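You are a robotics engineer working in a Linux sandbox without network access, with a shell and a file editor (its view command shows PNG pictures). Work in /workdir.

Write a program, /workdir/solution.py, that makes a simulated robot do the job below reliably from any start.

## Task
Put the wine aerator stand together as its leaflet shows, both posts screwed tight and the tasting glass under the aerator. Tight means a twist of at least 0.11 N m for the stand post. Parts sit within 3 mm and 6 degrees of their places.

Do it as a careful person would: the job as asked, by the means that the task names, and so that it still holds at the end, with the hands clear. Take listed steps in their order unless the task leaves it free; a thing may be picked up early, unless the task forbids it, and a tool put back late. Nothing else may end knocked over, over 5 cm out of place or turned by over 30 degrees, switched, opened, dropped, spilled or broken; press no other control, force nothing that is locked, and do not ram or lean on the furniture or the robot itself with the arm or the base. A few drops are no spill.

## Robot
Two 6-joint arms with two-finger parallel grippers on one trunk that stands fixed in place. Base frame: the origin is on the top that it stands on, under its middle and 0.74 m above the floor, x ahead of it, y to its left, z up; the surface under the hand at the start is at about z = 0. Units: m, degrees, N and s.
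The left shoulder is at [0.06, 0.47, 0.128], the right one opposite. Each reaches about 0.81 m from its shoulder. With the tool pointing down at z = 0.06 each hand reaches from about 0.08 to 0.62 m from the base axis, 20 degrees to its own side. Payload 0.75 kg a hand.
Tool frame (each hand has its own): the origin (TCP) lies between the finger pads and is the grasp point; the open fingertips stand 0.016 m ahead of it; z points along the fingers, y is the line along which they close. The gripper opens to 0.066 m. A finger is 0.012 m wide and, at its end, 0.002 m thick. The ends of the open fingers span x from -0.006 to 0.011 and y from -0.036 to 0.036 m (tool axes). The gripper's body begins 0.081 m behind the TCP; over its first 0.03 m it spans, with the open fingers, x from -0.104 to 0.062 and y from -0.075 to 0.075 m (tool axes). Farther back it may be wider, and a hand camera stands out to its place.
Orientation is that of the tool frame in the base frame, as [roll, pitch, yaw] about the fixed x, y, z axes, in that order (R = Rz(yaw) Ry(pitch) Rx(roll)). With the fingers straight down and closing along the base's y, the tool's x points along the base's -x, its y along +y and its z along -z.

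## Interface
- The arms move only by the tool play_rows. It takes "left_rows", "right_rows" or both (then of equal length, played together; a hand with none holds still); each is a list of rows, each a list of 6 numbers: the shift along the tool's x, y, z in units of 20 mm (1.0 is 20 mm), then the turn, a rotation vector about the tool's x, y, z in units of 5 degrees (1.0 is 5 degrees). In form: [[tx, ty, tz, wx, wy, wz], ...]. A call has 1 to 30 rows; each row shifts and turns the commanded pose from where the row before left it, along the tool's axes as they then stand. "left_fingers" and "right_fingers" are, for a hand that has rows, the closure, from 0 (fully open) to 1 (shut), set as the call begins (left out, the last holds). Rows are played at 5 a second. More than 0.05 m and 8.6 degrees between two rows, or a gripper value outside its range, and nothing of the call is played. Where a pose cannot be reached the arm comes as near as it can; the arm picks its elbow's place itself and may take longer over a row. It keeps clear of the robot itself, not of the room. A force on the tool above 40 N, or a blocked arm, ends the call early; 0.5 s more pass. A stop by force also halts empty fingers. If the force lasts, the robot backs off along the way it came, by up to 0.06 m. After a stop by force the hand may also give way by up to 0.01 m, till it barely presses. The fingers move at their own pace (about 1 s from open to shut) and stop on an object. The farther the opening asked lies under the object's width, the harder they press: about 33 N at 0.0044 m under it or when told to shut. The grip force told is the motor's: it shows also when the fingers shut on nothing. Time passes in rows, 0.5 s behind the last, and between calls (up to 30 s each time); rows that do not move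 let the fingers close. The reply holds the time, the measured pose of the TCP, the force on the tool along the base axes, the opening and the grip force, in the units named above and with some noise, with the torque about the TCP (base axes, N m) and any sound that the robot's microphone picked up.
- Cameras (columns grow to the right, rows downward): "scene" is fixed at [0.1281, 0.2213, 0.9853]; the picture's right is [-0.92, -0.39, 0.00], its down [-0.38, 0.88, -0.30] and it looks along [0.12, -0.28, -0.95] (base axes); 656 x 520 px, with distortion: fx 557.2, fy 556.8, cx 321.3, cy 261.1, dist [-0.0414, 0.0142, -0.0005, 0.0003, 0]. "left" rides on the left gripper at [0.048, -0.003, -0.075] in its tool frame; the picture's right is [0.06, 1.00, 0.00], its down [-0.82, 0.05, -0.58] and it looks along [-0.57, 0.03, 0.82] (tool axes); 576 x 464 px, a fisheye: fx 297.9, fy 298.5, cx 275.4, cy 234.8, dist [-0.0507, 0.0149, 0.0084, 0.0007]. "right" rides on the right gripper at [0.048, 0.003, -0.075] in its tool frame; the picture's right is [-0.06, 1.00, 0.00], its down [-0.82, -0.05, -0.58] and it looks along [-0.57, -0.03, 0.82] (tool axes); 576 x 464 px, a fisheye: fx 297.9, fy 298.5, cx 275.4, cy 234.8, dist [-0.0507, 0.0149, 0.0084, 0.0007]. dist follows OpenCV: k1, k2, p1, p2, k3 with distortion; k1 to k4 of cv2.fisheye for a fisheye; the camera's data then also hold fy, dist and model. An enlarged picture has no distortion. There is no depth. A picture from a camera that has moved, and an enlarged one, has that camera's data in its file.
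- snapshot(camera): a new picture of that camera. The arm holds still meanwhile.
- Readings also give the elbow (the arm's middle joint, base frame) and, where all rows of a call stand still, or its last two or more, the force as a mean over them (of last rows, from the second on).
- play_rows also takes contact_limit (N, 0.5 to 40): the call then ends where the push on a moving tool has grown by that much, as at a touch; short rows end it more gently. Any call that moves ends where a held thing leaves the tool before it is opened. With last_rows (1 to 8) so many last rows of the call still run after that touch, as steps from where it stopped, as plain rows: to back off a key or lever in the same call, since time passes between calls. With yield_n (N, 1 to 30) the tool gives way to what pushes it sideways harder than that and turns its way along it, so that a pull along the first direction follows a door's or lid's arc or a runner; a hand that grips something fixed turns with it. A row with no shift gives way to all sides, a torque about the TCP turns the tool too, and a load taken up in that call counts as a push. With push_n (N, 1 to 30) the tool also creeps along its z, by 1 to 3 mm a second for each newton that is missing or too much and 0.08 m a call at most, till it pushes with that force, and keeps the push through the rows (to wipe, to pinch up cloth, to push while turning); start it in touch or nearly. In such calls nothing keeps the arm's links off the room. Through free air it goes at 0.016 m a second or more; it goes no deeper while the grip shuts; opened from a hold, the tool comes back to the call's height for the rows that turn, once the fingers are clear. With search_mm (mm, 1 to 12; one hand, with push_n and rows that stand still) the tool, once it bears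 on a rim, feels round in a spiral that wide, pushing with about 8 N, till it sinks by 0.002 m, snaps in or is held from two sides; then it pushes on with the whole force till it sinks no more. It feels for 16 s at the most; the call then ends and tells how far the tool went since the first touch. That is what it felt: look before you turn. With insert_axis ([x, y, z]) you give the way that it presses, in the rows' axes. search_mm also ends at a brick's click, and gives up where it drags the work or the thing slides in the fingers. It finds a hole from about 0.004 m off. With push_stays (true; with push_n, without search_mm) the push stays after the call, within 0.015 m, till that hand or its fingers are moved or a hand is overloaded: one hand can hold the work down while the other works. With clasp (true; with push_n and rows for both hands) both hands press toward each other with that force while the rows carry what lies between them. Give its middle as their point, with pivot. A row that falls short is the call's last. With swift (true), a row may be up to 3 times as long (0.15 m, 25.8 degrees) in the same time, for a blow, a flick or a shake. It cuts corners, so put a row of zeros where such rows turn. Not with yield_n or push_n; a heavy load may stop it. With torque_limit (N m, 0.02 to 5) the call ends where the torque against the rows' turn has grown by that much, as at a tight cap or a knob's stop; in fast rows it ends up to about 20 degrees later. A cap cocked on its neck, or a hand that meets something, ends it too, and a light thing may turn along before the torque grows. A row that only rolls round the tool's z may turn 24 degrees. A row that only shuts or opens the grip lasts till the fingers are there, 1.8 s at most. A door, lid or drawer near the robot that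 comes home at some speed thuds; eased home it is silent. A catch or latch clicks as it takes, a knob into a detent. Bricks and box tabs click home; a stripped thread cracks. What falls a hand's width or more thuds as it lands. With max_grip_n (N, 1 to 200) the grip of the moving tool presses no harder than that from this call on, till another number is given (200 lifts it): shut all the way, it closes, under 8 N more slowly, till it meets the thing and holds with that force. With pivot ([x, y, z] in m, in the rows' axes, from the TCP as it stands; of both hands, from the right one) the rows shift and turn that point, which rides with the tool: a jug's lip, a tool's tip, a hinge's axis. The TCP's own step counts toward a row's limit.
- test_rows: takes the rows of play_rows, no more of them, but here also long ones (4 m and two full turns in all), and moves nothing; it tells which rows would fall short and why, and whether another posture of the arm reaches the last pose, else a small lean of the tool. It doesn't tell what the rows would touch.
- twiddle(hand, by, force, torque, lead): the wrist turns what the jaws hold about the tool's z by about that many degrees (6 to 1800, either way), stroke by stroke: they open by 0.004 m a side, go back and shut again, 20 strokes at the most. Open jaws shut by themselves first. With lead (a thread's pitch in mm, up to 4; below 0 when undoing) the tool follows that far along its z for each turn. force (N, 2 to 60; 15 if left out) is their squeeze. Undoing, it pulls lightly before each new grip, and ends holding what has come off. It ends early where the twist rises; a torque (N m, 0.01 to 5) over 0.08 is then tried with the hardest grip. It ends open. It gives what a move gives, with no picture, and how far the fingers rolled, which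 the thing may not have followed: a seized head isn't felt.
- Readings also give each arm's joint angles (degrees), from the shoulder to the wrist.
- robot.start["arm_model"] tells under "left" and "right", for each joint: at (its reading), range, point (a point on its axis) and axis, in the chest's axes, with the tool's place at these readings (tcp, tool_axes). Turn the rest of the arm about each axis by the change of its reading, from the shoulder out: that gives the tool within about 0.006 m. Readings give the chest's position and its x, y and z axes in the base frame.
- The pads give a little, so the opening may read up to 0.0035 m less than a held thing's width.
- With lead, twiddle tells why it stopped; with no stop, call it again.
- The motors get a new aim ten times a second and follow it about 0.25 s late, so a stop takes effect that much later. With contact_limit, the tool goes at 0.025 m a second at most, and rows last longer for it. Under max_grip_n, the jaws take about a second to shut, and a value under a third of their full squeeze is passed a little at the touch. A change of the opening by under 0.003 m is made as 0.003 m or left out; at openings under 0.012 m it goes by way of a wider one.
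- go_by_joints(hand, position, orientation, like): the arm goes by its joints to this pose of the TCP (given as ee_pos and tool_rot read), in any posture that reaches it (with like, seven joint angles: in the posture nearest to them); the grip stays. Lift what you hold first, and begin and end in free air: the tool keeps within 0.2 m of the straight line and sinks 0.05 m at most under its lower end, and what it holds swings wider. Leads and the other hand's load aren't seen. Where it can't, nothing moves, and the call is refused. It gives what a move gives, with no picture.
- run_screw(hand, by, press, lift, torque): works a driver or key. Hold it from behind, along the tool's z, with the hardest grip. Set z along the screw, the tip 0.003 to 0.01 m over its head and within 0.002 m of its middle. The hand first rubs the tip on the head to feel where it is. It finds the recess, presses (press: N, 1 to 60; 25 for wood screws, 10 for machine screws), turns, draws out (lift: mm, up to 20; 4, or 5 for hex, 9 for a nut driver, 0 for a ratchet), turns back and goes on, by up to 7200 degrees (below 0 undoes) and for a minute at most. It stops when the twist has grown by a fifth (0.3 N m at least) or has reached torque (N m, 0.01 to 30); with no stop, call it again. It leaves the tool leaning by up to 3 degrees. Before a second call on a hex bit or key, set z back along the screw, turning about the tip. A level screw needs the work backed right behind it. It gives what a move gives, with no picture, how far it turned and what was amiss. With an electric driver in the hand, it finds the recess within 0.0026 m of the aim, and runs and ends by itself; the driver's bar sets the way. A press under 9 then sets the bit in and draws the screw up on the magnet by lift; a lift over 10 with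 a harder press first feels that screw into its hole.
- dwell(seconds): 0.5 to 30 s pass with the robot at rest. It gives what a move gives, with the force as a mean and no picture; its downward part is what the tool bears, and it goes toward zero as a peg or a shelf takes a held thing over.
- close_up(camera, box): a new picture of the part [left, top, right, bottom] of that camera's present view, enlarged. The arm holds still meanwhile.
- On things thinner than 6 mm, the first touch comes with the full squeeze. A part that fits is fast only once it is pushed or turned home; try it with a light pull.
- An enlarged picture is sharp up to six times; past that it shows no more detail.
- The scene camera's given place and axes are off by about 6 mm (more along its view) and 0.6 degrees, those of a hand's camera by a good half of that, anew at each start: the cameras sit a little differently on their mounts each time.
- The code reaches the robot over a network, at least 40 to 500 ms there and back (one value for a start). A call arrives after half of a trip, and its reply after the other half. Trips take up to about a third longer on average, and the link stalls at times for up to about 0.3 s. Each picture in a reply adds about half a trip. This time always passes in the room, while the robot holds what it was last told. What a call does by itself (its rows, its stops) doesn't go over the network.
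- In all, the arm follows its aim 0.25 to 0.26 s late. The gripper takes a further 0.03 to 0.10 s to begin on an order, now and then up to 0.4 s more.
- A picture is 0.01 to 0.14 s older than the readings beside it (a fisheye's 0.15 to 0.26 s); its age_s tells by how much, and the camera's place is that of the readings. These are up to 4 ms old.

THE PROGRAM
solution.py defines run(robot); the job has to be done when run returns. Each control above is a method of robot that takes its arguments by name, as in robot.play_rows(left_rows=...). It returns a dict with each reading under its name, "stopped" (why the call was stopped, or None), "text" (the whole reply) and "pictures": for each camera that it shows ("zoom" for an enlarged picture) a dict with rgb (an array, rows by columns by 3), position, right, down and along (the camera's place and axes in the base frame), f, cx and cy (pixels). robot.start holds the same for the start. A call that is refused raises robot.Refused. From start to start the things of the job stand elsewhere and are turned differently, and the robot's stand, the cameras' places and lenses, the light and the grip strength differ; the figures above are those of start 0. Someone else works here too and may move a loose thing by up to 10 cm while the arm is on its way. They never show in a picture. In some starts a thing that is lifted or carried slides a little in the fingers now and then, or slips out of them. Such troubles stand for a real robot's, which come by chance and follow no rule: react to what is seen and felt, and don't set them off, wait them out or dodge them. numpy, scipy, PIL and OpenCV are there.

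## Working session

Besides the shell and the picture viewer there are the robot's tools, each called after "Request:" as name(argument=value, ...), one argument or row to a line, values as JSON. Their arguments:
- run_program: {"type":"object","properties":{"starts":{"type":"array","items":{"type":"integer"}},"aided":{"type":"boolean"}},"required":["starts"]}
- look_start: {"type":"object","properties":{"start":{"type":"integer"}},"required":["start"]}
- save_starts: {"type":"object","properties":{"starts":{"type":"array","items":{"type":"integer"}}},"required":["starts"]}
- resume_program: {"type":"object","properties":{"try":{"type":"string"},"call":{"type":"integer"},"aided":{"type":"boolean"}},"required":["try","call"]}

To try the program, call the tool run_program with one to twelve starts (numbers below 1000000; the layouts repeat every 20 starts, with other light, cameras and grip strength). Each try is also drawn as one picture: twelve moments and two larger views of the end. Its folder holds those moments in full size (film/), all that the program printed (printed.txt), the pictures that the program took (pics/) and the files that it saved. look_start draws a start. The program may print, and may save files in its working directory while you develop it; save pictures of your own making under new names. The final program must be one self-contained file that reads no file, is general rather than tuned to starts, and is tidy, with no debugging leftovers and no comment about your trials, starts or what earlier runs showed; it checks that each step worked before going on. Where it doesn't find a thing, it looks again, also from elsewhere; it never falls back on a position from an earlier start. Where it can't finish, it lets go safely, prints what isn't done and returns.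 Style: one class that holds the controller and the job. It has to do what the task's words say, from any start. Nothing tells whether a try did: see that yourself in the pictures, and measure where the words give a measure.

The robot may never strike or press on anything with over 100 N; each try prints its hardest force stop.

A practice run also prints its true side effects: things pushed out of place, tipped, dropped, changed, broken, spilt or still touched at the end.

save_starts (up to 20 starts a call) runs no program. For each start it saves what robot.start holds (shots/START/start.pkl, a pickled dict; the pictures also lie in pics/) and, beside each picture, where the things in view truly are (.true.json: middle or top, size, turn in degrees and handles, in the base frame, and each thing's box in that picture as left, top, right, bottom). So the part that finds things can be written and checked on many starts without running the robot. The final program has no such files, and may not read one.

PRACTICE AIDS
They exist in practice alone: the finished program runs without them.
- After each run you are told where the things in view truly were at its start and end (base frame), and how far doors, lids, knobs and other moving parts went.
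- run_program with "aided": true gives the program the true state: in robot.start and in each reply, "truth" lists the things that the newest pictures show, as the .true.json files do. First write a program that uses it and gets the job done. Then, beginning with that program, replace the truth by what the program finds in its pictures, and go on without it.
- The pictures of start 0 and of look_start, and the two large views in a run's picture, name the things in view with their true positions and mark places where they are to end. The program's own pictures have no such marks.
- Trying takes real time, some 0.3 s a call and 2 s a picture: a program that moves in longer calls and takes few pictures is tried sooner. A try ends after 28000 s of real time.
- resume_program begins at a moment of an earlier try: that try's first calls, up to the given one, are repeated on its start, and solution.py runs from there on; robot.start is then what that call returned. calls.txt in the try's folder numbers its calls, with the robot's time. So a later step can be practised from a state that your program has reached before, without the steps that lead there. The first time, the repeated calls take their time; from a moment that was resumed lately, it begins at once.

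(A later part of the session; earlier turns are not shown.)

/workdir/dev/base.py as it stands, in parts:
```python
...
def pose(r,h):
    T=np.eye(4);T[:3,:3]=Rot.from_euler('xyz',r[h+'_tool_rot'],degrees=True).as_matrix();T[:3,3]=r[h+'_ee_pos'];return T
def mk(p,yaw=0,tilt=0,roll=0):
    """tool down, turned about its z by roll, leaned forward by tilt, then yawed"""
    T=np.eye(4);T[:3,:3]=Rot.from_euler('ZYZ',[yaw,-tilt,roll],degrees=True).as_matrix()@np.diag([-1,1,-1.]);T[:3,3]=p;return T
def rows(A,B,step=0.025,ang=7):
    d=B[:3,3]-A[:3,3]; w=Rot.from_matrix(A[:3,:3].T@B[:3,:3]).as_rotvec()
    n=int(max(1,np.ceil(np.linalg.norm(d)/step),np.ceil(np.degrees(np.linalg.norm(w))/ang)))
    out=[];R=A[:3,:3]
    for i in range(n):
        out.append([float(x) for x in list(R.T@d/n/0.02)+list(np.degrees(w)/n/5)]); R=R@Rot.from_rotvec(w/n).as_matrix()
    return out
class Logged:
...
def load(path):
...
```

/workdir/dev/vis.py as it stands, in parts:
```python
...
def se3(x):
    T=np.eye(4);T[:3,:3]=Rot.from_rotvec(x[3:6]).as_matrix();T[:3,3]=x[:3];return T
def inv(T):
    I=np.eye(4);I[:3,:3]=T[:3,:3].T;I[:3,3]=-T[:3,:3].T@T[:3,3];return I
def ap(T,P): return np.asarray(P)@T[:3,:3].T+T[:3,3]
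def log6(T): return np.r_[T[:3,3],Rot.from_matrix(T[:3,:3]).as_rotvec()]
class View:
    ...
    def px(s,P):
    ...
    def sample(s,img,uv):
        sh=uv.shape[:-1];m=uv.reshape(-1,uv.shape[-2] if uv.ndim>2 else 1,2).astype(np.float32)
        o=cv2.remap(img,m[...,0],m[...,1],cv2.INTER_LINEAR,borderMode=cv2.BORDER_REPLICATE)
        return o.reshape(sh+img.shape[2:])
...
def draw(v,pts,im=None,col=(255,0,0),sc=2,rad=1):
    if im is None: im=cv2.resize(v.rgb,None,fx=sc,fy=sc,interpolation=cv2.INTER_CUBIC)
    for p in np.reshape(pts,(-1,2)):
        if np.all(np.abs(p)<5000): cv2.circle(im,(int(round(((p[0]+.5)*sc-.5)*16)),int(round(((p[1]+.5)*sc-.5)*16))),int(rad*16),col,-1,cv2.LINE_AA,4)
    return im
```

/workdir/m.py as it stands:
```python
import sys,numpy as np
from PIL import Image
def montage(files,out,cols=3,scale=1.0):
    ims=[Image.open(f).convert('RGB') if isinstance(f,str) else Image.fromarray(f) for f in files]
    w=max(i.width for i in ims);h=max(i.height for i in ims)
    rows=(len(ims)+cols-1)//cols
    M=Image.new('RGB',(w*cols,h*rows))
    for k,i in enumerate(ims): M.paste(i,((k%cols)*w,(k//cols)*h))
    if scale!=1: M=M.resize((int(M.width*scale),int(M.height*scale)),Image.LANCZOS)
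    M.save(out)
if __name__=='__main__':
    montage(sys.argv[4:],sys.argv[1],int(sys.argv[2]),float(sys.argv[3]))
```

View /workdir/v/a.png

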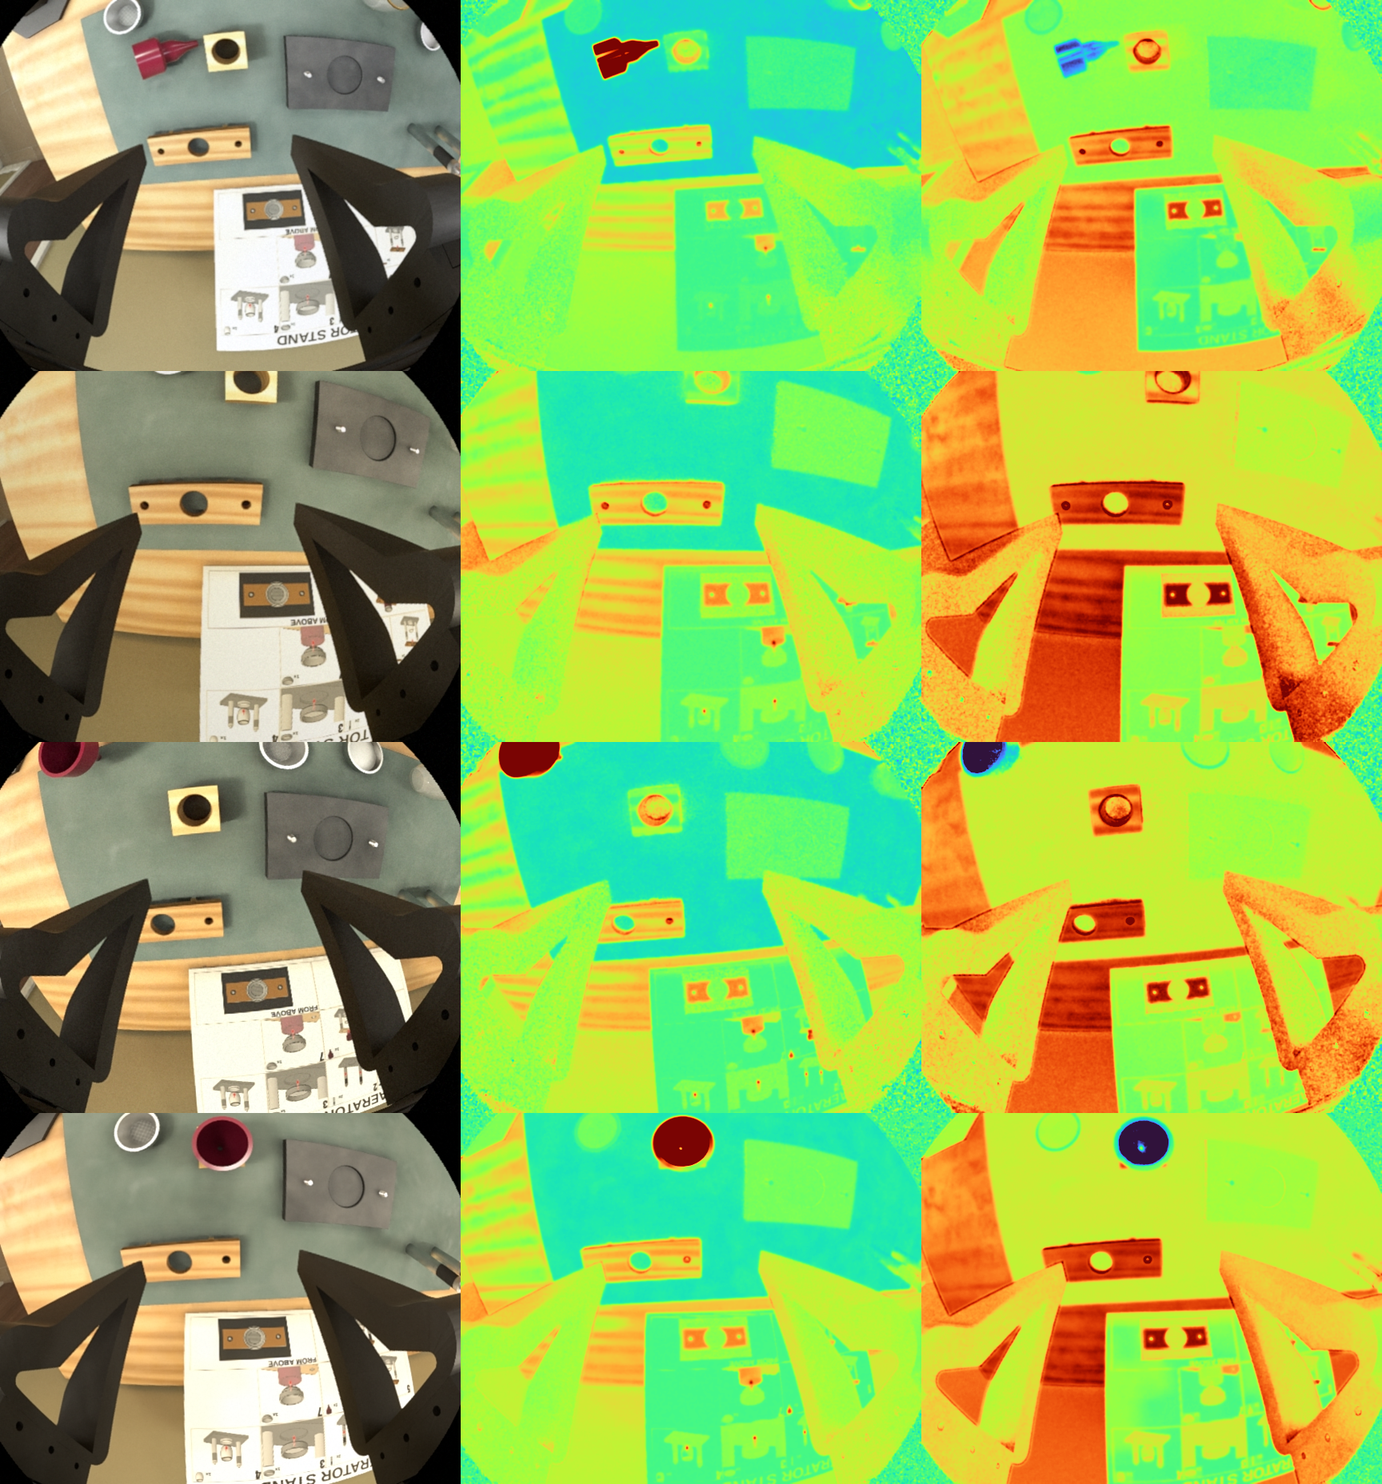

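```bash
cd /workdir; cat >> dev/vis.py <<'E'

def line(a,b,step):
    a,b=np.array(a,float),np.array(b,float);n=max(2,int(np.linalg.norm(b-a)/step));t=(np.arange(n)+.5)/n
    return a+np.outer(t,b-a),np.tile((b-a)/np.linalg.norm(b-a),(n,1))
def circle(r,z,n,c=(0,0)):
    a=np.arange(n)*2*np.pi/n
    return np.c_[c[0]+r*np.cos(a),c[1]+r*np.sin(a),np.full(n,z)],np.c_[-np.sin(a),np.cos(a),np.zeros(n)]
def rect(hx,hy,z,step,c=(0,0)):
    k=[(-hx,-hy),(hx,-hy),(hx,hy),(-hx,hy)]
    L=[line((k[i][0]+c[0],k[i][1]+c[1],z),(k[(i+1)%4][0]+c[0],k[(i+1)%4][1]+c[1],z),step) for i in range(4)]
    return np.vstack([l[0] for l in L]),np.vstack([l[1] for l in L])
def matmap(v):
    lg=cv2.GaussianBlur(v.lg,(0,0),1.0);a=lg[...,0]-lg[...,1];lum=lg[...,1]
    ok=(lum>np.log(45))
    a0=np.percentile(a[ok],4)
    return np.clip((a0+.11-a)/.04,0,1)*ok, a0
def normals(v,C,P,D):
    """pixel, outward normal (for counter-clockwise outlines seen from above)"""
    p=v.px(ap(C,P));t=v.px(ap(C,P+D*2e-4))-p;t/=np.linalg.norm(t,axis=1,keepdims=True)+1e-12
    return p,np.c_[-t[:,1],t[:,0]]
def profiles(v,p,n,R,img=None):
    s=np.arange(-R,R+.01,.5);t=np.c_[n[:,1],-n[:,0]];img=v.lin if img is None else img
    uv=p[:,None]+n[:,None]*s[None,:,None]
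    return s,sum(v.sample(img,uv+t[:,None]*k) for k in(-1,0,1))/3
E
cat > dev/t3.py <<'E'
import sys; sys.path.insert(0,'/workdir/dev'); sys.path.insert(0,'/workdir')
from base import *
from vis import *
from m import montage
BX=0.324
def model(C,g):
    eye=inv(C)[:3,3]
    P,D=rect(.165,.385,.010,.008,(BX+.02,0));out=[(P,D,np.zeros(len(P)))]
    P,D=rect(.055,.09,g['top'],.004,(BX,0))
    N=np.c_[D[:,1],-D[:,0],D[:,2]*0];e=eye-P;face=np.sum(N*e,1)/np.linalg.norm(e,axis=1)
    out.append((P[face<0],D[face<0],np.ones((face<0).sum())))
    k=face>.2
    out.append((P[k],D[k],2*np.ones(k.sum())))
    return [np.concatenate(x) for x in zip(*out)]
def locate(v,tool,g):
    m,a0=matmap(v);v.lin=v.rgb.astype(np.float32)
    C0=inv(v.T)
    P,D,K=model(C0,g);k=K<2;P,D,K=P[k],D[k],K[k]
    N=np.c_[D[:,1],-D[:,0],D[:,2]*0]*np.where(K==0,1,-1)[:,None]
    best=np.zeros(3)
    for span,st,off in((7.5,1.5,.008),(1.5,.5,.004)):
        mb=cv2.GaussianBlur(m.astype(np.float32),(0,0),st*2)
        ax=np.radians(np.arange(-span,span+.01,st));G=np.stack(np.meshgrid(ax,ax,ax),-1).reshape(-1,3)+best
        R=Rot.from_rotvec(G).as_matrix()
        sc=0
        for sg in(-1,1):
            Q=np.einsum('gij,ni->gnj',R,P+sg*off*N-tool[:3,3])+tool[:3,3]
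            uv=v.px(ap(C0,Q));ins=(uv[...,0]>0)&(uv[...,0]<v.w)&(uv[...,1]>0)&(uv[...,1]<v.h)
            sc=sc-sg*v.sample(mb,uv)
        best=G[np.argmax((sc*ins).sum(1))]
    E=np.eye(4);E[:3,:3]=Rot.from_rotvec(best).as_matrix();E[:3,3]=tool[:3,3]-E[:3,:3]@tool[:3,3]
    C=inv(E@v.T)
    for R in(14,8,4,3,3):
        P,D,K=model(C,g);p,n=normals(v,C,P,D)
        ok=(p[:,0]>5)&(p[:,0]<v.w-5)&(p[:,1]>5)&(p[:,1]<v.h-5);P,K,p,n=P[ok],K[ok],p[ok],n[ok]
        s,pr=profiles(v,p,n,R+3)
        gr=pr[:,4:]-pr[:,:-4];s2=s[2:-2]
        _,mm=profiles(v,p,n,R+3,m.astype(np.float32))
        lum=gr.sum(2)/3
        sc=np.where(K[:,None]==0,gr[...,0],np.where(K[:,None]==1,lum,-lum))
        pad=np.pad(mm,((0,0),(6,6)),'edge');mi=pad[:,:-12][:,2:-2];mo=pad[:,12:][:,2:-2]
        sc=sc*np.where(K[:,None]==0,(mi>.6)&(mo<.4),np.where(K[:,None]==1,(mo>.6)&(mi<.4),mi<.4))
        sc[:,np.abs(s2)>R]*=.99
        j=np.argmax(sc[:,1:-1]*np.exp(-.5*(s2[1:-1]/R)**2),1)+1;i=np.arange(len(j))
        a,b,c=sc[i,j-1],sc[i,j],sc[i,j+1];ok=(b>6)&(b>=a)&(b>=c)&(a>0)&(c>0)
        d=s2[j]+.25*(a-c)/np.minimum(a-2*b+c,-1e-6)
        q=(p+n*d[:,None])[ok];P,n,K=P[ok],n[ok],K[ok]
        def res(x):
            Cx=se3(x)@C
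            e=log6(inv(tool)@inv(Cx)@inv(v.T)@tool)
            return np.r_[np.sum((v.px(ap(Cx,P))-q)*n,1),e[:3]/.02*.3,e[3:]/.1*.3]
        r=least_squares(res,np.zeros(6),loss='cauchy',f_scale=max(.4,R/6),x_scale=.01)
        C=se3(r.x)@C
    e=r.fun[:-6]
    return inv(C),q,e,K,P,n
if __name__=='__main__':
  out=[]
  for st in (3,7,13):
    L=load(f'runs/005_start{st}/log.pkl');ims=[]
    for i,e in enumerate(L):
        if e[0]!='snapshot':continue
        h=e[1]['camera'];v=View(e[2]['pictures'][h]);r=L[i-1][2];tool=pose(r,h)
        T,q,err,K,P,n=locate(v,tool,dict(top=.024))
        true=T@inv(v.T)@tool
        x=np.r_[(true[:3,3]-tool[:3,3])*1e3,Rot.from_matrix(true[:3,:3]@tool[:3,:3].T).as_rotvec(degrees=True)]
        xt=Rot.from_matrix(tool[:3,:3].T@true[:3,:3]).as_rotvec(degrees=True)
        print(st,h[0],np.round(r[h+'_joint angles']).astype(int),np.round(x,1),np.round(xt,1),[int(((K==k)&(abs(err)<1)).sum()) for k in range(3)],round(np.median(abs(err)),2))
        out.append((st,h,r,v.T,T,e[3][1],dict(e[2]['pictures'][h],rgb=e[2]['pictures'][h]['rgb'][:1,:1]),q,K,P,n,err))
        ims.append(draw(v,q[abs(err)>=1],draw(v,q[abs(err)<1],sc=1),(0,0,255),sc=1))
    montage(ims[:36:3],f'v/loc{st}.png',4,.8)
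  pickle.dump(out,open('dev/loc.pkl','wb'))
E
python3 dev/t3.py | cut -c1-150 | awk 'NR<=72'
```

```text
3 l [49  1  0 83  0 96 48] [ -3.6 -11.3   2.9  -2.6  -3.7   3.6] [ 2.6 -3.7 -3.6] [78, 3, 21] 0.09
3 l [57 16  0 66  0 98 57] [ -8.4 -14.2   1.2  -3.   -4.    3.6] [ 3.  -4.  -3.6] [62, 17, 0] 0.1
3 l [60 26  0 59  0 96 60] [ -8.  -13.4   1.9  -3.2  -3.6   3.4] [ 3.2 -3.6 -3.5] [62, 20, 0] 0.1
3 l [63 12  0 81  0 88 23] [ -8.6 -14.1   0.8  -3.4  -3.2   3.4] [ 0.6 -4.7 -3.4] [120, 42, 30] 0.19
3 l [ 63  11   0  81   0  88 102] [ -5.1 -13.9   1.3  -3.1  -3.3   3.4] [ 4.5 -0.5 -3.4] [78, 33, 44] 0.18
3 l [52 -3  0 96 12 96 52] [ -4.1 -11.8  -2.4  -1.8  -3.8   4. ] [ 2.8 -3.8 -3.4] [113, 9, 42] 0.12
3 l [ 46 -23   0  98   0 103 -44] [-10.3  -9.5  -0.5  -2.6  -4.    3.8] [-4.1 -2.6 -3.7] [145, 0, 11] 0.09
3 l [ 65   9   0  82 -18  80  67] [-10.4 -14.4   5.1  -4.6  -3.3   2. ] [ 3.7 -3.3 -3.4] [93, 42, 0] 0.1
3 l [64 20  0 66 -2 74  4] [-13.  -14.4   7.4  -4.   -2.1   3.2] [-0.9 -4.6 -3.1] [116, 21, 0] 0.1
3 l [64 20  0 66 -2 74 64] [-10.4 -13.   12.9  -3.8  -1.7   3.4] [ 3.2 -2.7 -3.4] [83, 32, 0] 0.07
3 l [ 64  15   0  82  -3  54 124] [-10.  -12.2   9.2  -4.2  -1.9   2.6] [ 4.4  1.5 -2.5] [97, 35, 0] 0.07
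3 l [ 57  10   0  80   0  80 172] [ -1.4 -10.    6.2  -3.1  -2.    3.4] [ 1.   3.6 -3.4] [106, 10, 0] 0.11
3 l [57 10  0 81  0 80 86] [ -7.2 -12.3   4.4  -3.4  -3.4   3.3] [ 4.6 -1.9 -3.1] [118, 25, 0] 0.06
3 l [57 16  0 70  0 93 56] [ -7.8 -13.8   2.1  -3.1  -3.8   3.4] [ 3.  -3.8 -3.4] [57, 21, 0] 0.09
3 l [ 66  33   0  60 -14  81  66] [ -9.4 -16.2   2.7  -4.5  -3.4   2.3] [ 3.7 -3.5 -3.4] [43, 49, 0] 0.12
3 l [60 35  0 55 -1 90 59] [ -7.3 -15.2   0.3  -3.1  -3.8   3.6] [ 3.  -3.9 -3.6] [42, 28, 0] 0.16
3 l [58 17  0 65  0 97 56] [ -7.2 -12.1   2.1  -3.2  -3.6   3.5] [ 3.1 -3.6 -3.5] [87, 13, 0] 0.09
3 l [ 41 -19   0 106   0  92  40] [-2.9 -9.7  1.7 -2.2 -4.1  3.4] [ 2.1 -4.2 -3.4] [105, 3, 18] 0.09
3 r [48  0  0 84  0 96 48] [-4.2 -3.6  3.2  1.8  1.3  0.3] [-1.8  1.3 -0.3] [93, 6, 24] 0.12
3 r [57 16  0 66  0 98 57] [-3.3 -6.   3.9  1.6  1.5  0.4] [-1.6  1.5 -0.4] [104, 15, 0] 0.18
3 r [60 26  0 59  0 96 60] [-3.4 -5.9  4.2  1.5  1.5  0.3] [-1.5  1.5 -0.3] [88, 25, 0] 0.14
3 r [62 12  0 81  0 88 23] [-1.9 -4.5  2.4  1.3  1.7 -0.1] [-2.1  0.4  0.1] [104, 43, 11] 0.16
3 r [ 63  12   0  81   0  88 102] [-5.3 -6.   3.3  1.3  1.7  0. ] [ 0.1  2.2 -0. ] [101, 22, 23] 0.15
3 r [52 -3  0 96 12 96 52] [-1.8 -3.1  3.9  1.8  1.6 -0.2] [-1.8  1.6 -0.3] [112, 11, 20] 0.13
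3 r [ 47 -23   0  98   0 103 -43] [-5.6  1.6 -0.5  1.9  0.9  0.7] [-0.9 -1.9 -0.7] [131, 2, 17] 0.1
3 r [ 65   9   0  83 -18  80  67] [ -4.9 -11.9   1.2   1.5   1.6   0.5] [-1.6  1.6  0. ] [78, 30, 0] 0.1
3 r [64 20  0 67 -2 74  4] [-1.6 -4.8  3.1  1.2  1.3  0.2] [-1.7 -0.4  0.4] [78, 22, 0] 0.07
3 r [64 20  0 66 -2 74 63] [-3.8 -1.8  6.3  0.6  1.6 -0.3] [-0.5  1.4  0.9] [57, 24, 0] 0.1
3 r [ 63  15   0  82  -2  54 124] [-5.2 -5.   1.7  1.   1.1 -0.5] [0.2 1.1 1.1] [125, 23, 0] 0.09
3 r [ 57  10   0  81   0  80 175] [-6.7 -1.   4.2  1.2  1.7 -0. ] [2.1 0.3 0.3] [93, 12, 0] 0.11
3 r [57 10  0 81  0 80 86] [-5.5 -7.   3.   1.5  1.3  0. ] [-0.7  1.8  0.3] [111, 22, 0] 0.1
3 r [57 16  0 70  0 94 56] [-3.  -5.5  4.   1.5  1.6  0.2] [-1.6  1.6 -0.2] [98, 12, 0] 0.17
3 r [ 66  33   0  60 -14  82  66] [-2.3 -6.  -0.3  1.1  1.2 -0. ] [-1.1  1.2  0.3] [32, 40, 0] 0.13
3 r [61 34  0 56  0 89 59] [-2.6 -8.6  8.9  1.3  2.3 -0.1] [-1.3  2.3  0.1] [53, 24, 0] 0.11
3 r [58 17  0 65  0 98 56] [-2.8 -5.9  4.1  1.6  1.7  0.3] [-1.6  1.6 -0.3] [108, 16, 0] 0.16
3 r [ 41 -19   0 106   0  92  40] [-4.7 -1.7  0.8  2.   0.9  0.2] [-2.   0.9 -0.2] [109, 5, 18] 0.14
7 l [49  1  0 83  0 96 48] [-6.6  7.3  2.4  3.  -0.9  2. ] [-3.  -0.9 -2. ] [97, 32, 24] 0.19
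7 l [57 16  0 66  0 98 57] [-6.4  8.9  1.9  2.8 -1.4  2.1] [-2.8 -1.4 -2.1] [101, 44, 0] 0.17
7 l [60 26  0 58  0 96 60] [-5.5  8.8  3.2  2.7 -1.2  1.8] [-2.7 -1.2 -1.8] [79, 40, 0] 0.18
7 l [63 12  0 81  0 88 23] [-2.  13.2  1.1  2.7 -1.5  1.7] [-3.1  0.6 -1.8] [154, 54, 21] 0.17
7 l [ 63  11   0  81   0  88 103] [-1.3  1.5  1.5  3.2 -1.3  1.7] [-1.6 -3.  -1.7] [85, 48, 24] 0.2
7 l [52 -3  0 96 12 96 53] [-2.1  9.6  2.3  3.5 -0.8  1.1] [-3.1 -0.8 -2. ] [109, 7, 39] 0.1
7 l [ 47 -22   0  98   0 104 -43] [ 0.1 14.8 -0.5  2.9 -0.9  2.4] [-0.9  2.9 -2.3] [192, 35, 20] 0.13
7 l [ 65   9   0  83 -18  80  66] [-5.2 11.5  1.2  1.2 -1.6  1.7] [-1.7 -1.6 -1.2] [110, 49, 0] 0.07
7 l [64 20  0 66 -2 74  4] [-3.2 14.  -2.3  2.3 -0.8  1.9] [-2.4  1.6 -1.2] [127, 46, 0] 0.07
7 l [64 20  0 66 -2 74 63] [-6.8  5.5 -1.5  2.4 -0.8  2. ] [-2.7 -1.2 -1.3] [81, 43, 0] 0.12
7 l [ 64  14   0  82  -2  54 124] [-4.7  1.3 -1.   2.2 -0.6  1.4] [-0.4 -2.6 -0.4] [124, 44, 0] 0.06
7 l [ 57  10   0  81   0  80 175] [ 5.3 -0.5  2.8  3.  -0.5  1.8] [ 2.2 -2.5 -1.4] [109, 10, 0] 0.1
7 l [57 10  0 81  0 80 85] [-5.4  6.9  1.   2.5 -0.9  1.6] [-1.8 -2.2 -1.2] [113, 49, 0] 0.1
7 l [57 16  0 70  0 93 56] [-5.2  8.1  2.3  2.9 -1.1  1.9] [-2.9 -1.1 -1.9] [83, 38, 0] 0.23
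7 l [ 66  32   0  61 -14  81  67] [-5.6  5.  -0.7  2.1 -2.2  2.3] [-2.7 -2.1 -1.7] [59, 54, 0] 0.12
7 l [60 34  0 56 -1 89 59] [-5.2  5.4  0.1  3.1 -1.7  2. ] [-3.2 -1.7 -1.9] [50, 37, 0] 0.15
7 l [58 18  0 64  0 98 56] [-5.5  7.8  2.2  3.  -1.2  2.1] [-3.  -1.2 -2.1] [88, 44, 0] 0.18
7 l [ 41 -20   0 106   0  92  40] [-4.3  6.4  2.   3.3 -0.2  1.9] [-3.3 -0.1 -1.8] [105, 35, 25] 0.1
7 r [48  0  0 84  0 96 48] [-3.8 -0.5 -0.5  0.5 -1.7 -2.7] [-0.5 -1.7  2.7] [83, 39, 24] 0.11
7 r [57 16  0 66  0 98 57] [-4.2 -2.  -0.4  0.8 -1.7 -2.7] [-0.8 -1.7  2.7] [84, 49, 0] 0.16
7 r [60 26  0 59  0 96 60] [-4.  -1.7 -0.4  0.9 -1.6 -2.6] [-0.9 -1.6  2.6] [80, 33, 0] 0.15
7 r [63 12  0 81  0 88 24] [-1.7 -0.4 -1.   0.8 -1.  -2.6] [ 0.  -1.3  2.6] [128, 43, 29] 0.12
7 r [ 63  12   0  81   0  88 103] [-3.2  1.  -2.1  0.5 -1.9 -2.7] [-1.6 -1.2  2.7] [102, 36, 37] 0.2
7 r [52 -3  0 96 12 96 52] [-2.2 -0.6 -3.1 -0.1 -1.5 -2.7] [-0.6 -1.5  2.7] [132, 9, 39] 0.11
7 r [ 47 -23   0  98   0 104 -43] [-2.6 -0.6 -2.1  0.3 -1.  -2.7] [ 1.  -0.3  2.7] [199, 31, 22] 0.14
7 r [ 65   9   0  82 -18  80  67] [-3.6 -4.   1.2  2.2 -1.4 -1.6] [-1.5 -1.4  2.3] [91, 48, 0] 0.12
7 r [64 20  0 67 -2 74  4] [-4.5 -0.4  0.1  1.3 -0.4 -2.2] [ 0.5 -1.4  2.2] [108, 44, 0] 0.12
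7 r [64 20  0 66 -1 74 64] [-5.2 -0.5  4.8  1.1 -0.3 -2.7] [-0.6 -1.1  2.6] [66, 39, 0] 0.08
7 r [ 63  15   0  82  -2  54 124] [-5.6 -0.8  0.6  1.3 -0.8 -2.2] [-1.9 -0.2  1.9] [141, 40, 0] 0.13
7 r [ 57   9   0  81   0  79 175] [ 2.   1.5  2.3  0.1 -0.2 -2.6] [-0.5  0.2  2.6] [103, 17, 0] 0.1
7 r [57  9  0 81  0 80 86] [-4.2 -2.2 -0.3  1.  -1.5 -2.5] [-1.6 -1.3  2.3] [109, 48, 0] 0.09
7 r [57 16  0 70  0 93 56] [-3.5 -2.  -0.5  0.8 -1.6 -2.6] [-0.8 -1.6  2.6] [75, 42, 0] 0.16
7 r [ 66  33   0  60 -14  81  66] [-3.6  0.8 -1.6  1.7 -1.9 -2.2] [-1.  -1.9  2.5] [40, 43, 0] 0.14
7 r [60 34  0 56  0 90 59] [-2.9  1.2 -3.9  0.7 -2.1 -2.8] [-0.6 -2.1  2.8] [35, 38, 0] 0.1
7 r [58 18  0 65  0 97 56] [-3.8 -2.2 -0.   0.9 -1.6 -2.6] [-0.8 -1.6  2.6] [86, 46, 0] 0.16
7 r [ 42 -19   0 106   0  92  40] [-1.4 -0.4 -1.1  0.3 -1.5 -2.6] [-0.2 -1.5  2.6] [114, 38, 25] 0.14
```

```bash
cd /workdir; cat > dev/kin.py <<'E'
import numpy as np
from vis import *
IDX=[0,1,3,4,5,6]
class Arm:
    def __init__(s,start,h):
        m=start['arm_model'][h];c=np.array(start['chest position'])
        s.q0=np.radians(m['at'])[IDX];s.pt=np.array(m['point'])[IDX]+c;s.ax=np.array(m['axis'])[IDX];s.ax/=np.linalg.norm(s.ax,axis=1)[:,None]
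        s.T0=np.eye(4);s.T0[:3,:3]=Rot.from_matrix(np.array(m['tool_axes']).T).as_matrix();s.T0[:3,3]=np.array(m['tcp'])+c
    def chain(s,q):
        Rs=Rot.from_rotvec(s.ax*(q-s.q0)[:,None]).as_matrix();T=np.eye(4);pts=[];axs=[]
        for R,p,a in zip(Rs,s.pt,s.ax):
            pts.append(ap(T,p));axs.append(T[:3,:3]@a)
            E=np.eye(4);E[:3,:3]=R;E[:3,3]=p-R@p;T=T@E
        return T@s.T0,np.array(pts),np.array(axs)
    def fk(s,q): return s.chain(q)[0]
    def ik(s,T,q):
        q=np.array(q,float)
        for _ in range(30):
            F,p,a=s.chain(q);e=np.r_[T[:3,3]-F[:3,3],Rot.from_matrix(T[:3,:3]@F[:3,:3].T).as_rotvec()]
            J=np.vstack([np.cross(a,F[:3,3]-p).T,a.T]);d=np.linalg.solve(J.T@J+1e-6*np.eye(6),J.T@e);q+=np.clip(d,-.3,.3)
            if abs(d).max()<1e-7:break
        return q
    def grav(s,q):
        T,p,a=s.chain(q)
        com=[(p[1]+p[2])/2,(p[2]+p[4])/2,ap(T,[-.015,0,-.11])];m=[.8,.9,.7];first=[1,2,5]
        return np.array([sum(mm*9.81*np.cross(c-p[j],[0,0,-1])@a[j] for c,mm,f in zip(com,m,first) if j<=f) for j in range(6)])
E
cat > dev/t4.py <<'E'
import sys; sys.path.insert(0,'/workdir/dev'); sys.path.insert(0,'/workdir')
from base import *
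from kin import *
np.set_printoptions(precision=2,suppress=True,linewidth=170)
out=pickle.load(open('dev/loc.pkl','rb'))
for st in (3,7,13):
  start=pickle.load(open(f'shots/{st}/start.pkl','rb'))
  for h in('left','right'):
    A=Arm(start,h);O=[o for o in out if o[0]==st and o[1]==h]
    data=[];prev=None
    for o in O:
        r=o[2];tool=pose(r,h);q=np.radians(r[h+'_joint angles'])[IDX];q=A.ik(tool,q)
        if st==7 and h=='left':
            print('fk-read',np.degrees(q)-np.array(r[h+'_joint angles'])[IDX],' q-cmd',np.degrees(q-A.ik(o[5],q)),'dir',np.degrees(q-prev).round() if prev is not None else '')
        prev=q
        k=abs(o[11])<1
        data.append((q,inv(tool)@o[3],View(o[6]),o[7][k],o[9][k],o[10][k],A.grav(q),o[4]))
    def cam(x,d,mode):
        dq=x[:6]+(x[12:18]*d[6] if mode>0 else 0)
        return se3(x[18:24]*np.array([1,1,1,1,1,1] if mode>1 else [1,1,0,0,0,0]))@A.fk(d[0]+dq)@se3(x[6:12])@d[1]
    for mode in(0,1,2):
        def res(x):
            o=[np.sum((d[2].px(ap(inv(cam(x,d,mode)),d[4]))-d[3])*d[5],1) for d in data]
            return np.r_[np.concatenate(o),x[:6]/.05,x[6:9]/.002,x[9:12]/.004,x[12:18]/.02,x[18:21]/.001,x[21:24]/.02]
        r=least_squares(res,np.zeros(24),x_scale=.01)
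        x=r.x
        print(st,h,mode,'rms',np.sqrt(np.mean(r.fun[:-24]**2)).round(2),'off',np.degrees(x[:6]),'cam',x[6:9]*1e3,np.degrees(x[9:12]),'sag',np.degrees(x[12:18]),x[18:21]*1e3,np.degrees(x[21:]))
E
python3 dev/t4.py
```

```text
3 left 0 rms 0.45 off [ 0.42 -0.16 -0.08 -1.19 -3.88  3.85] cam [-0.12 -2.53  0.01] [ 0.15 -0.32 -0.02] sag [-0.  0. -0. -0.  0.  0.] [-14.21  -0.22   0.  ] [0. 0. 0.]
3 left 1 rms 0.44 off [ 0.48 -0.7   2.63 -1.22 -4.    3.91] cam [-0.19 -2.57  0.22] [ 0.16 -0.34 -0.03] sag [-0.    0.04 -0.67  0.24  0.76  0.76] [-13.15  -1.14   0.  ] [0. 0. 0.]
3 left 2 rms 0.38 off [ 2.1   0.96 -0.75 -1.2  -3.45  3.84] cam [-0.99 -2.74 -2.89] [ 0.12 -0.15 -0.02] sag [-0.   -0.01 -0.02 -0.06 -0.54 -0.1 ] [-0.39 -2.21 -1.13] [-0.64 -0.65  1.71]
3 right 0 rms 0.47 off [-0.73 -0.48  0.45  2.35 -0.19 -0.79] cam [-0.71 -2.92 -2.45] [-0.04 -0.16 -0.01] sag [ 0.  0. -0. -0. -0.  0.] [-0.45 -1.85  0.  ] [0. 0. 0.]
3 right 1 rms 0.45 off [-0.69 -0.87  0.76  2.32 -0.42 -0.76] cam [-0.68 -2.95 -3.51] [-0.07 -0.12 -0.  ] sag [-0.    0.03  0.06 -0.23 -0.54  0.27] [ 0.3  -1.09  0.  ] [0. 0. 0.]
3 right 2 rms 0.4 off [-0.87  0.29 -0.06  2.61 -0.05 -0.67] cam [-1.07 -2.88 -4.38] [-0.05 -0.03 -0.  ] sag [-0.   -0.01  0.1  -0.2  -0.85 -0.67] [ 0.38 -2.56 -0.99] [ 0.37 -0.81  0.22]
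fk-read [-0.08 -0.07  0.06 -0.01 -0.02 -0.  ]  q-cmd [ 0.16  0.08  0.17  0.15 -0.12 -0.02] dir 
fk-read [-0.01 -0.   -0.01  0.08  0.02 -0.02]  q-cmd [-0.33 -0.73  0.8   0.14 -0.09 -0.31] dir [  8.  15. -17.  -0.   2.   8.]
fk-read [ 0.01 -0.15  0.25 -0.02 -0.13 -0.02]  q-cmd [-0.14 -0.23 -0.03  0.04  0.4  -0.13] dir [ 3. 10. -7. -0. -2.  3.]
fk-read [ 0.06 -0.05  0.02 -0.03 -0.08  0.03]  q-cmd [-0.16  0.46 -0.18 -0.25  0.15  0.35] dir [  3. -14.  22.  -0.  -8. -37.]
fk-read [-0.01 -0.02  0.06  0.02 -0.09  0.06]  q-cmd [-0.12  0.33  0.11 -0.23 -0.09 -0.11] dir [ 0. -0.  0.  0. -0. 80.]
fk-read [ 0.01 -0.03  0.06 -0.07 -0.05 -0.01]  q-cmd [ 0.52  0.31 -0.42 -0.42 -0.    0.49] dir [-10. -14.  15.  12.   8. -50.]
fk-read [-0.   -0.03  0.01  0.02 -0.04 -0.03]  q-cmd [ 0.13 -0.18 -0.31  0.06 -0.01  0.24] dir [ -6. -20.   2. -11.   8. -96.]
fk-read [-0.04 -0.01  0.03  0.05 -0.04  0.06]  q-cmd [-0.24 -0.83  1.07 -0.06 -0.37 -0.24] dir [ 18.  31. -15. -18. -24. 110.]
fk-read [-0.04 -0.08  0.16  0.01 -0.07 -0.06]  q-cmd [ 0.27 -0.22  0.02 -0.39  0.42  0.35] dir [ -1.  12. -17.  17.  -6. -63.]
fk-read [-0.07  0.    0.02  0.03 -0.02 -0.09]  q-cmd [ 0.25 -0.12 -0.16 -0.31  0.51 -0.25] dir [-0.  0. -0.  0.  0. 59.]
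fk-read [-0.04 -0.03  0.09  0.08  0.02 -0.07]  q-cmd [-0.18  0.64 -0.09 -0.23  0.16 -0.27] dir [ -0.  -6.  16.  -1. -20.  61.]
fk-read [-0.03 -0.09  0.12  0.03 -0.07  0.04]  q-cmd [ 0.38  0.44  0.79 -0.24 -0.65 -1.76] dir [-6. -5. -1.  3. 26. 51.]
fk-read [ 0.06 -0.03  0.04 -0.09 -0.    0.04]  q-cmd [ 0.29  0.38  0.35 -0.21 -0.45 -1.23] dir [ -0.  -0.  -0.   0.   0. -89.]
fk-read [-0.07 -0.07  0.22 -0.01 -0.14 -0.03]  q-cmd [-0.1  -0.53  0.69 -0.25 -0.68 -0.91] dir [ -0.   6. -11.  -1.  13. -29.]
fk-read [-0.04 -0.13  0.26  0.04 -0.13 -0.04]  q-cmd [ 0.27 -0.88  1.63 -0.56 -1.03 -0.73] dir [  9.  17.  -9. -14. -13.  11.]
fk-read [-0.06  0.03  0.06  0.03 -0.05  0.  ]  q-cmd [ 0.46 -0.34  0.27 -0.81 -0.53 -0.73] dir [-6.  2. -5. 14.  9. -7.]
fk-read [-0.04  0.01  0.11  0.05 -0.03 -0.03]  q-cmd [ 0.44  0.98 -0.78 -0.39 -0.34 -1.21] dir [ -3. -17.   9.   0.   8.  -3.]
fk-read [-0.03  0.01  0.05  0.02 -0.01  0.03]  q-cmd [-0.74  0.    0.17  0.09 -1.16 -2.24] dir [-16. -37.  42.   0.  -5. -16.]
7 left 0 rms 0.46 off [ 0.93 -0.1   0.45 -2.41  1.8   2.67] cam [ 6.96  0.51 -3.56] [ 0.12 -0.13 -0.02] sag [-0. -0. -0. -0.  0.  0.] [ 5.49 -0.49  0.  ] [0. 0. 0.]
7 left 1 rms 0.46 off [ 0.93 -0.13  0.19 -2.43  1.94  2.66] cam [ 6.75  0.42 -2.85] [ 0.11 -0.15 -0.02] sag [-0.    0.    0.04  0.37 -0.02  1.32] [ 5.43 -0.57  0.  ] [0. 0. 0.]
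7 left 2 rms 0.4 off [ 0.06  0.55 -0.66 -2.24  2.4   2.74] cam [ 6.74  0.35 -5.92] [ 0.08 -0.05 -0.02] sag [-0.   -0.01  0.17  0.02 -0.82  0.36] [ 0.2   0.49 -2.99] [-0.46 -0.64 -0.97]
7 right 0 rms 0.47 off [ 0.33 -0.12  0.15 -0.84 -0.85  2.87] cam [ 0.41 -0.34  0.69] [-0.47 -0.27  0.02] sag [-0. -0. -0. -0.  0. -0.] [-3.63 -1.9   0.  ] [0. 0. 0.]
7 right 1 rms 0.46 off [ 0.36 -0.34  1.82 -0.83 -1.11  2.9 ] cam [ 0.68 -0.39 -0.53] [-0.48 -0.26  0.02] sag [-0.    0.02 -0.38 -0.37  0.11  1.17] [-2.88 -1.44  0.  ] [0. 0. 0.]
7 right 2 rms 0.42 off [ 0.64  0.46  0.76 -0.7  -0.71  2.92] cam [ 0.52 -0.26 -2.81] [-0.44 -0.17  0.02] sag [ 0.   -0.01 -0.24 -0.6  -0.44  0.26] [ 0.18 -1.6  -2.53] [ 0.32 -0.48 -0.28]
13 left 0 rms 0.47 off [ 0.52 -0.03  0.23 -1.68  0.32  0.77] cam [ 6.11  2.36 -4.89] [-0.02 -0.22 -0.  ] sag [-0. -0.  0.  0. -0. -0.] [-0.19 -0.91  0.  ] [0. 0. 0.]
13 left 1 rms 0.46 off [ 0.54 -0.12  1.05 -1.69  0.32  0.78] cam [ 6.1   2.3  -4.85] [-0.02 -0.23 -0.  ] sag [ 0.    0.01 -0.22  0.11  0.17  2.18] [ 0.08 -1.12  0.  ] [0. 0. 0.]
13 left 2 rms 0.41 off [ 0.34  0.98 -0.48 -1.47  0.85  0.84] cam [ 5.84  2.15 -7.51] [-0.07 -0.13 -0.01] sag [-0.   -0.02  0.02 -0.14 -0.66  1.02] [ 0.02 -0.24 -2.56] [-0.49 -0.75 -0.25]
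13 right 0 rms 0.55 off [-0.03  0.26  0.17 -0.32  1.55 -1.48] cam [-0.03  0.38 -5.38] [-0.25  0.05 -0.01] sag [-0.  0. -0.  0. -0.  0.] [2.41 1.04 0.  ] [0. 0. 0.]
13 right 1 rms 0.53 off [-0.02 -0.01  0.51 -0.32  1.28 -1.47] cam [ 0.19  0.32 -6.57] [-0.27  0.09 -0.01] sag [ 0.    0.02  0.02 -0.5  -0.31  0.81] [2.88 1.51 0.  ] [0. 0. 0.]
13 right 2 rms 0.39 off [-0.73  1.05  0.33  0.25  1.71 -1.28] cam [-0.55  0.34 -5.53] [-0.25  0.2  -0.01] sag [ 0.   -0.02 -0.09 -0.1  -0.41 -0.15] [ 0.39 -1.74 -2.03] [ 0.25 -1.24  0.87]
```

```bash
cd /workdir; cat dev/base.py dev/vis.py > solution.py; cat >> solution.py <<'E'
def run(robot):
    robot=Logged(robot)
    r=robot.start
    sc=View(r['pictures']['scene'])
    cmd={h:pose(r,h) for h in('left','right')}
    def go(h,T,**k):
        rr=rows(cmd[h],T)
        t=robot.test_rows(**{h+'_rows':rr})
        if 'fall short' in t['text']: print(h,T[:3,3],t['text']); return
        cmd[h]=T; robot.note=(h,T)
        return robot.play_rows(**{h+'_rows':(rr+[[0]*6]*6)[:30]},**k)
    go('right',mk([0.4,-0.55,0.25]))
    p=np.array([0.22,0.12,0.25])
    for roll,f in((0,0),(0,1),(-90,0),(-180,0)):
        r=go('left',mk(p,57,-30.7,roll),left_fingers=f)
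        c=sc.px(ap(inv(sc.T),ap(pose(r,'left'),[0,0,-.09])))
        robot.close_up(camera='scene',box=[int(c[0]-70),int(c[1]-56),int(c[0]+70),int(c[1]+56)])
        robot.snapshot(camera='left')
    go('left',mk(p,57,-30.7,-90))
    go('left',mk([.3,.1,.24]))
    for f in(0,.25,.5,.75,1):
        r=go('left',mk([.3,.1,.24]),left_fingers=f);print(f,r['left_finger_gap'])
        robot.snapshot(camera='left')
        robot.close_up(camera='left',box=[140,110,420,330])
E
```

```text
(no output)
```

Request:
run_program(
  starts=[9],
)

```text
start 9: the program ran to its end; ended at 42 s after 42 calls; force stops 0; side effects: none; picture: runs/006_start9/film.png
truly, at the start (base frame, m): steel drip dish middle [0.125, -0.046, 0.017], turned -47.0 degrees; stemless tasting glass middle [0.135, 0.233, 0.046], turned -79.0 degrees; oak bridge middle [0.379, -0.23, 0.026], turned -90.0 degrees; wine aerator middle [0.234, -0.17, 0.055], turned -90.0 degrees; sediment strainer middle [0.198, -0.266, 0.023], turned -29.0 degrees; stand post middle [0.364, 0.17, 0.084], turned -90.0 degrees; stand post middle [0.364, 0.255, 0.084], turned -90.0 degrees; slate stand base middle [0.274, 0.0, 0.024], turned -90.0 degrees; aerator stand work board middle [0.294, 0.0, 0.031], turned -90.0 degrees; aerator stand leaflet middle [0.583, -0.029, 0.133], turned -92.0 degrees
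truly, at the end (base frame, m): steel drip dish middle [0.125, -0.046, 0.017], turned -47.0 degrees; stemless tasting glass middle [0.135, 0.233, 0.046], turned -79.0 degrees; oak bridge middle [0.379, -0.23, 0.026], turned -90.0 degrees; wine aerator middle [0.234, -0.17, 0.055], turned -90.0 degrees; sediment strainer middle [0.198, -0.266, 0.023], turned -29.0 degrees; stand post middle [0.364, 0.17, 0.084], turned -90.0 degrees; stand post middle [0.364, 0.255, 0.084], turned -90.0 degrees; slate stand base middle [0.274, 0.0, 0.024], turned -90.0 degrees; aerator stand work board middle [0.294, 0.0, 0.031], turned -90.0 degrees; aerator stand leaflet middle [0.583, -0.029, 0.133], turned -92.0 degrees
0 0.066
0.25 0.05
0.5 0.033
0.75 0.016
1 0.0
```

```bash
cd /workdir; cat > dev/t5.py <<'E'
import sys; sys.path.insert(0,'/workdir/dev'); sys.path.insert(0,'/workdir')
from base import *
from vis import *
from m import montage
L=load('runs/006_start9/log.pkl');ims=[];im2=[]
for i,e in enumerate(L):
    if e[0]=='play_rows': r=e[2]
    if e[0]=='close_up' and e[1]['camera']=='scene':
        v=View(e[2]['pictures']['zoom']);T=pose(r,'left');C=inv(v.T)@T
        side=abs(C[2,1])>.7
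        g=np.array([[u,0,z] if side else [0,u,z] for u in np.arange(-.12,.121,.02) for z in np.arange(-.2,.021,.02)])
        im=draw(v,v.px(ap(C,g)),sc=1.4,rad=1.2);draw(v,v.px(ap(C,[[0,0,0],[.02,0,0] if side else [0,.02,0]])),im,(0,0,255),sc=1.4,rad=2.5)
        ims.append(im)
    elif e[0]=='close_up': im2.append(e[2]['pictures']['zoom']['rgb'])
montage(ims,'v/a.png',2);montage(im2,'v/b.png',3)
E
python3 dev/t5.py
```

```text
(no output)
```

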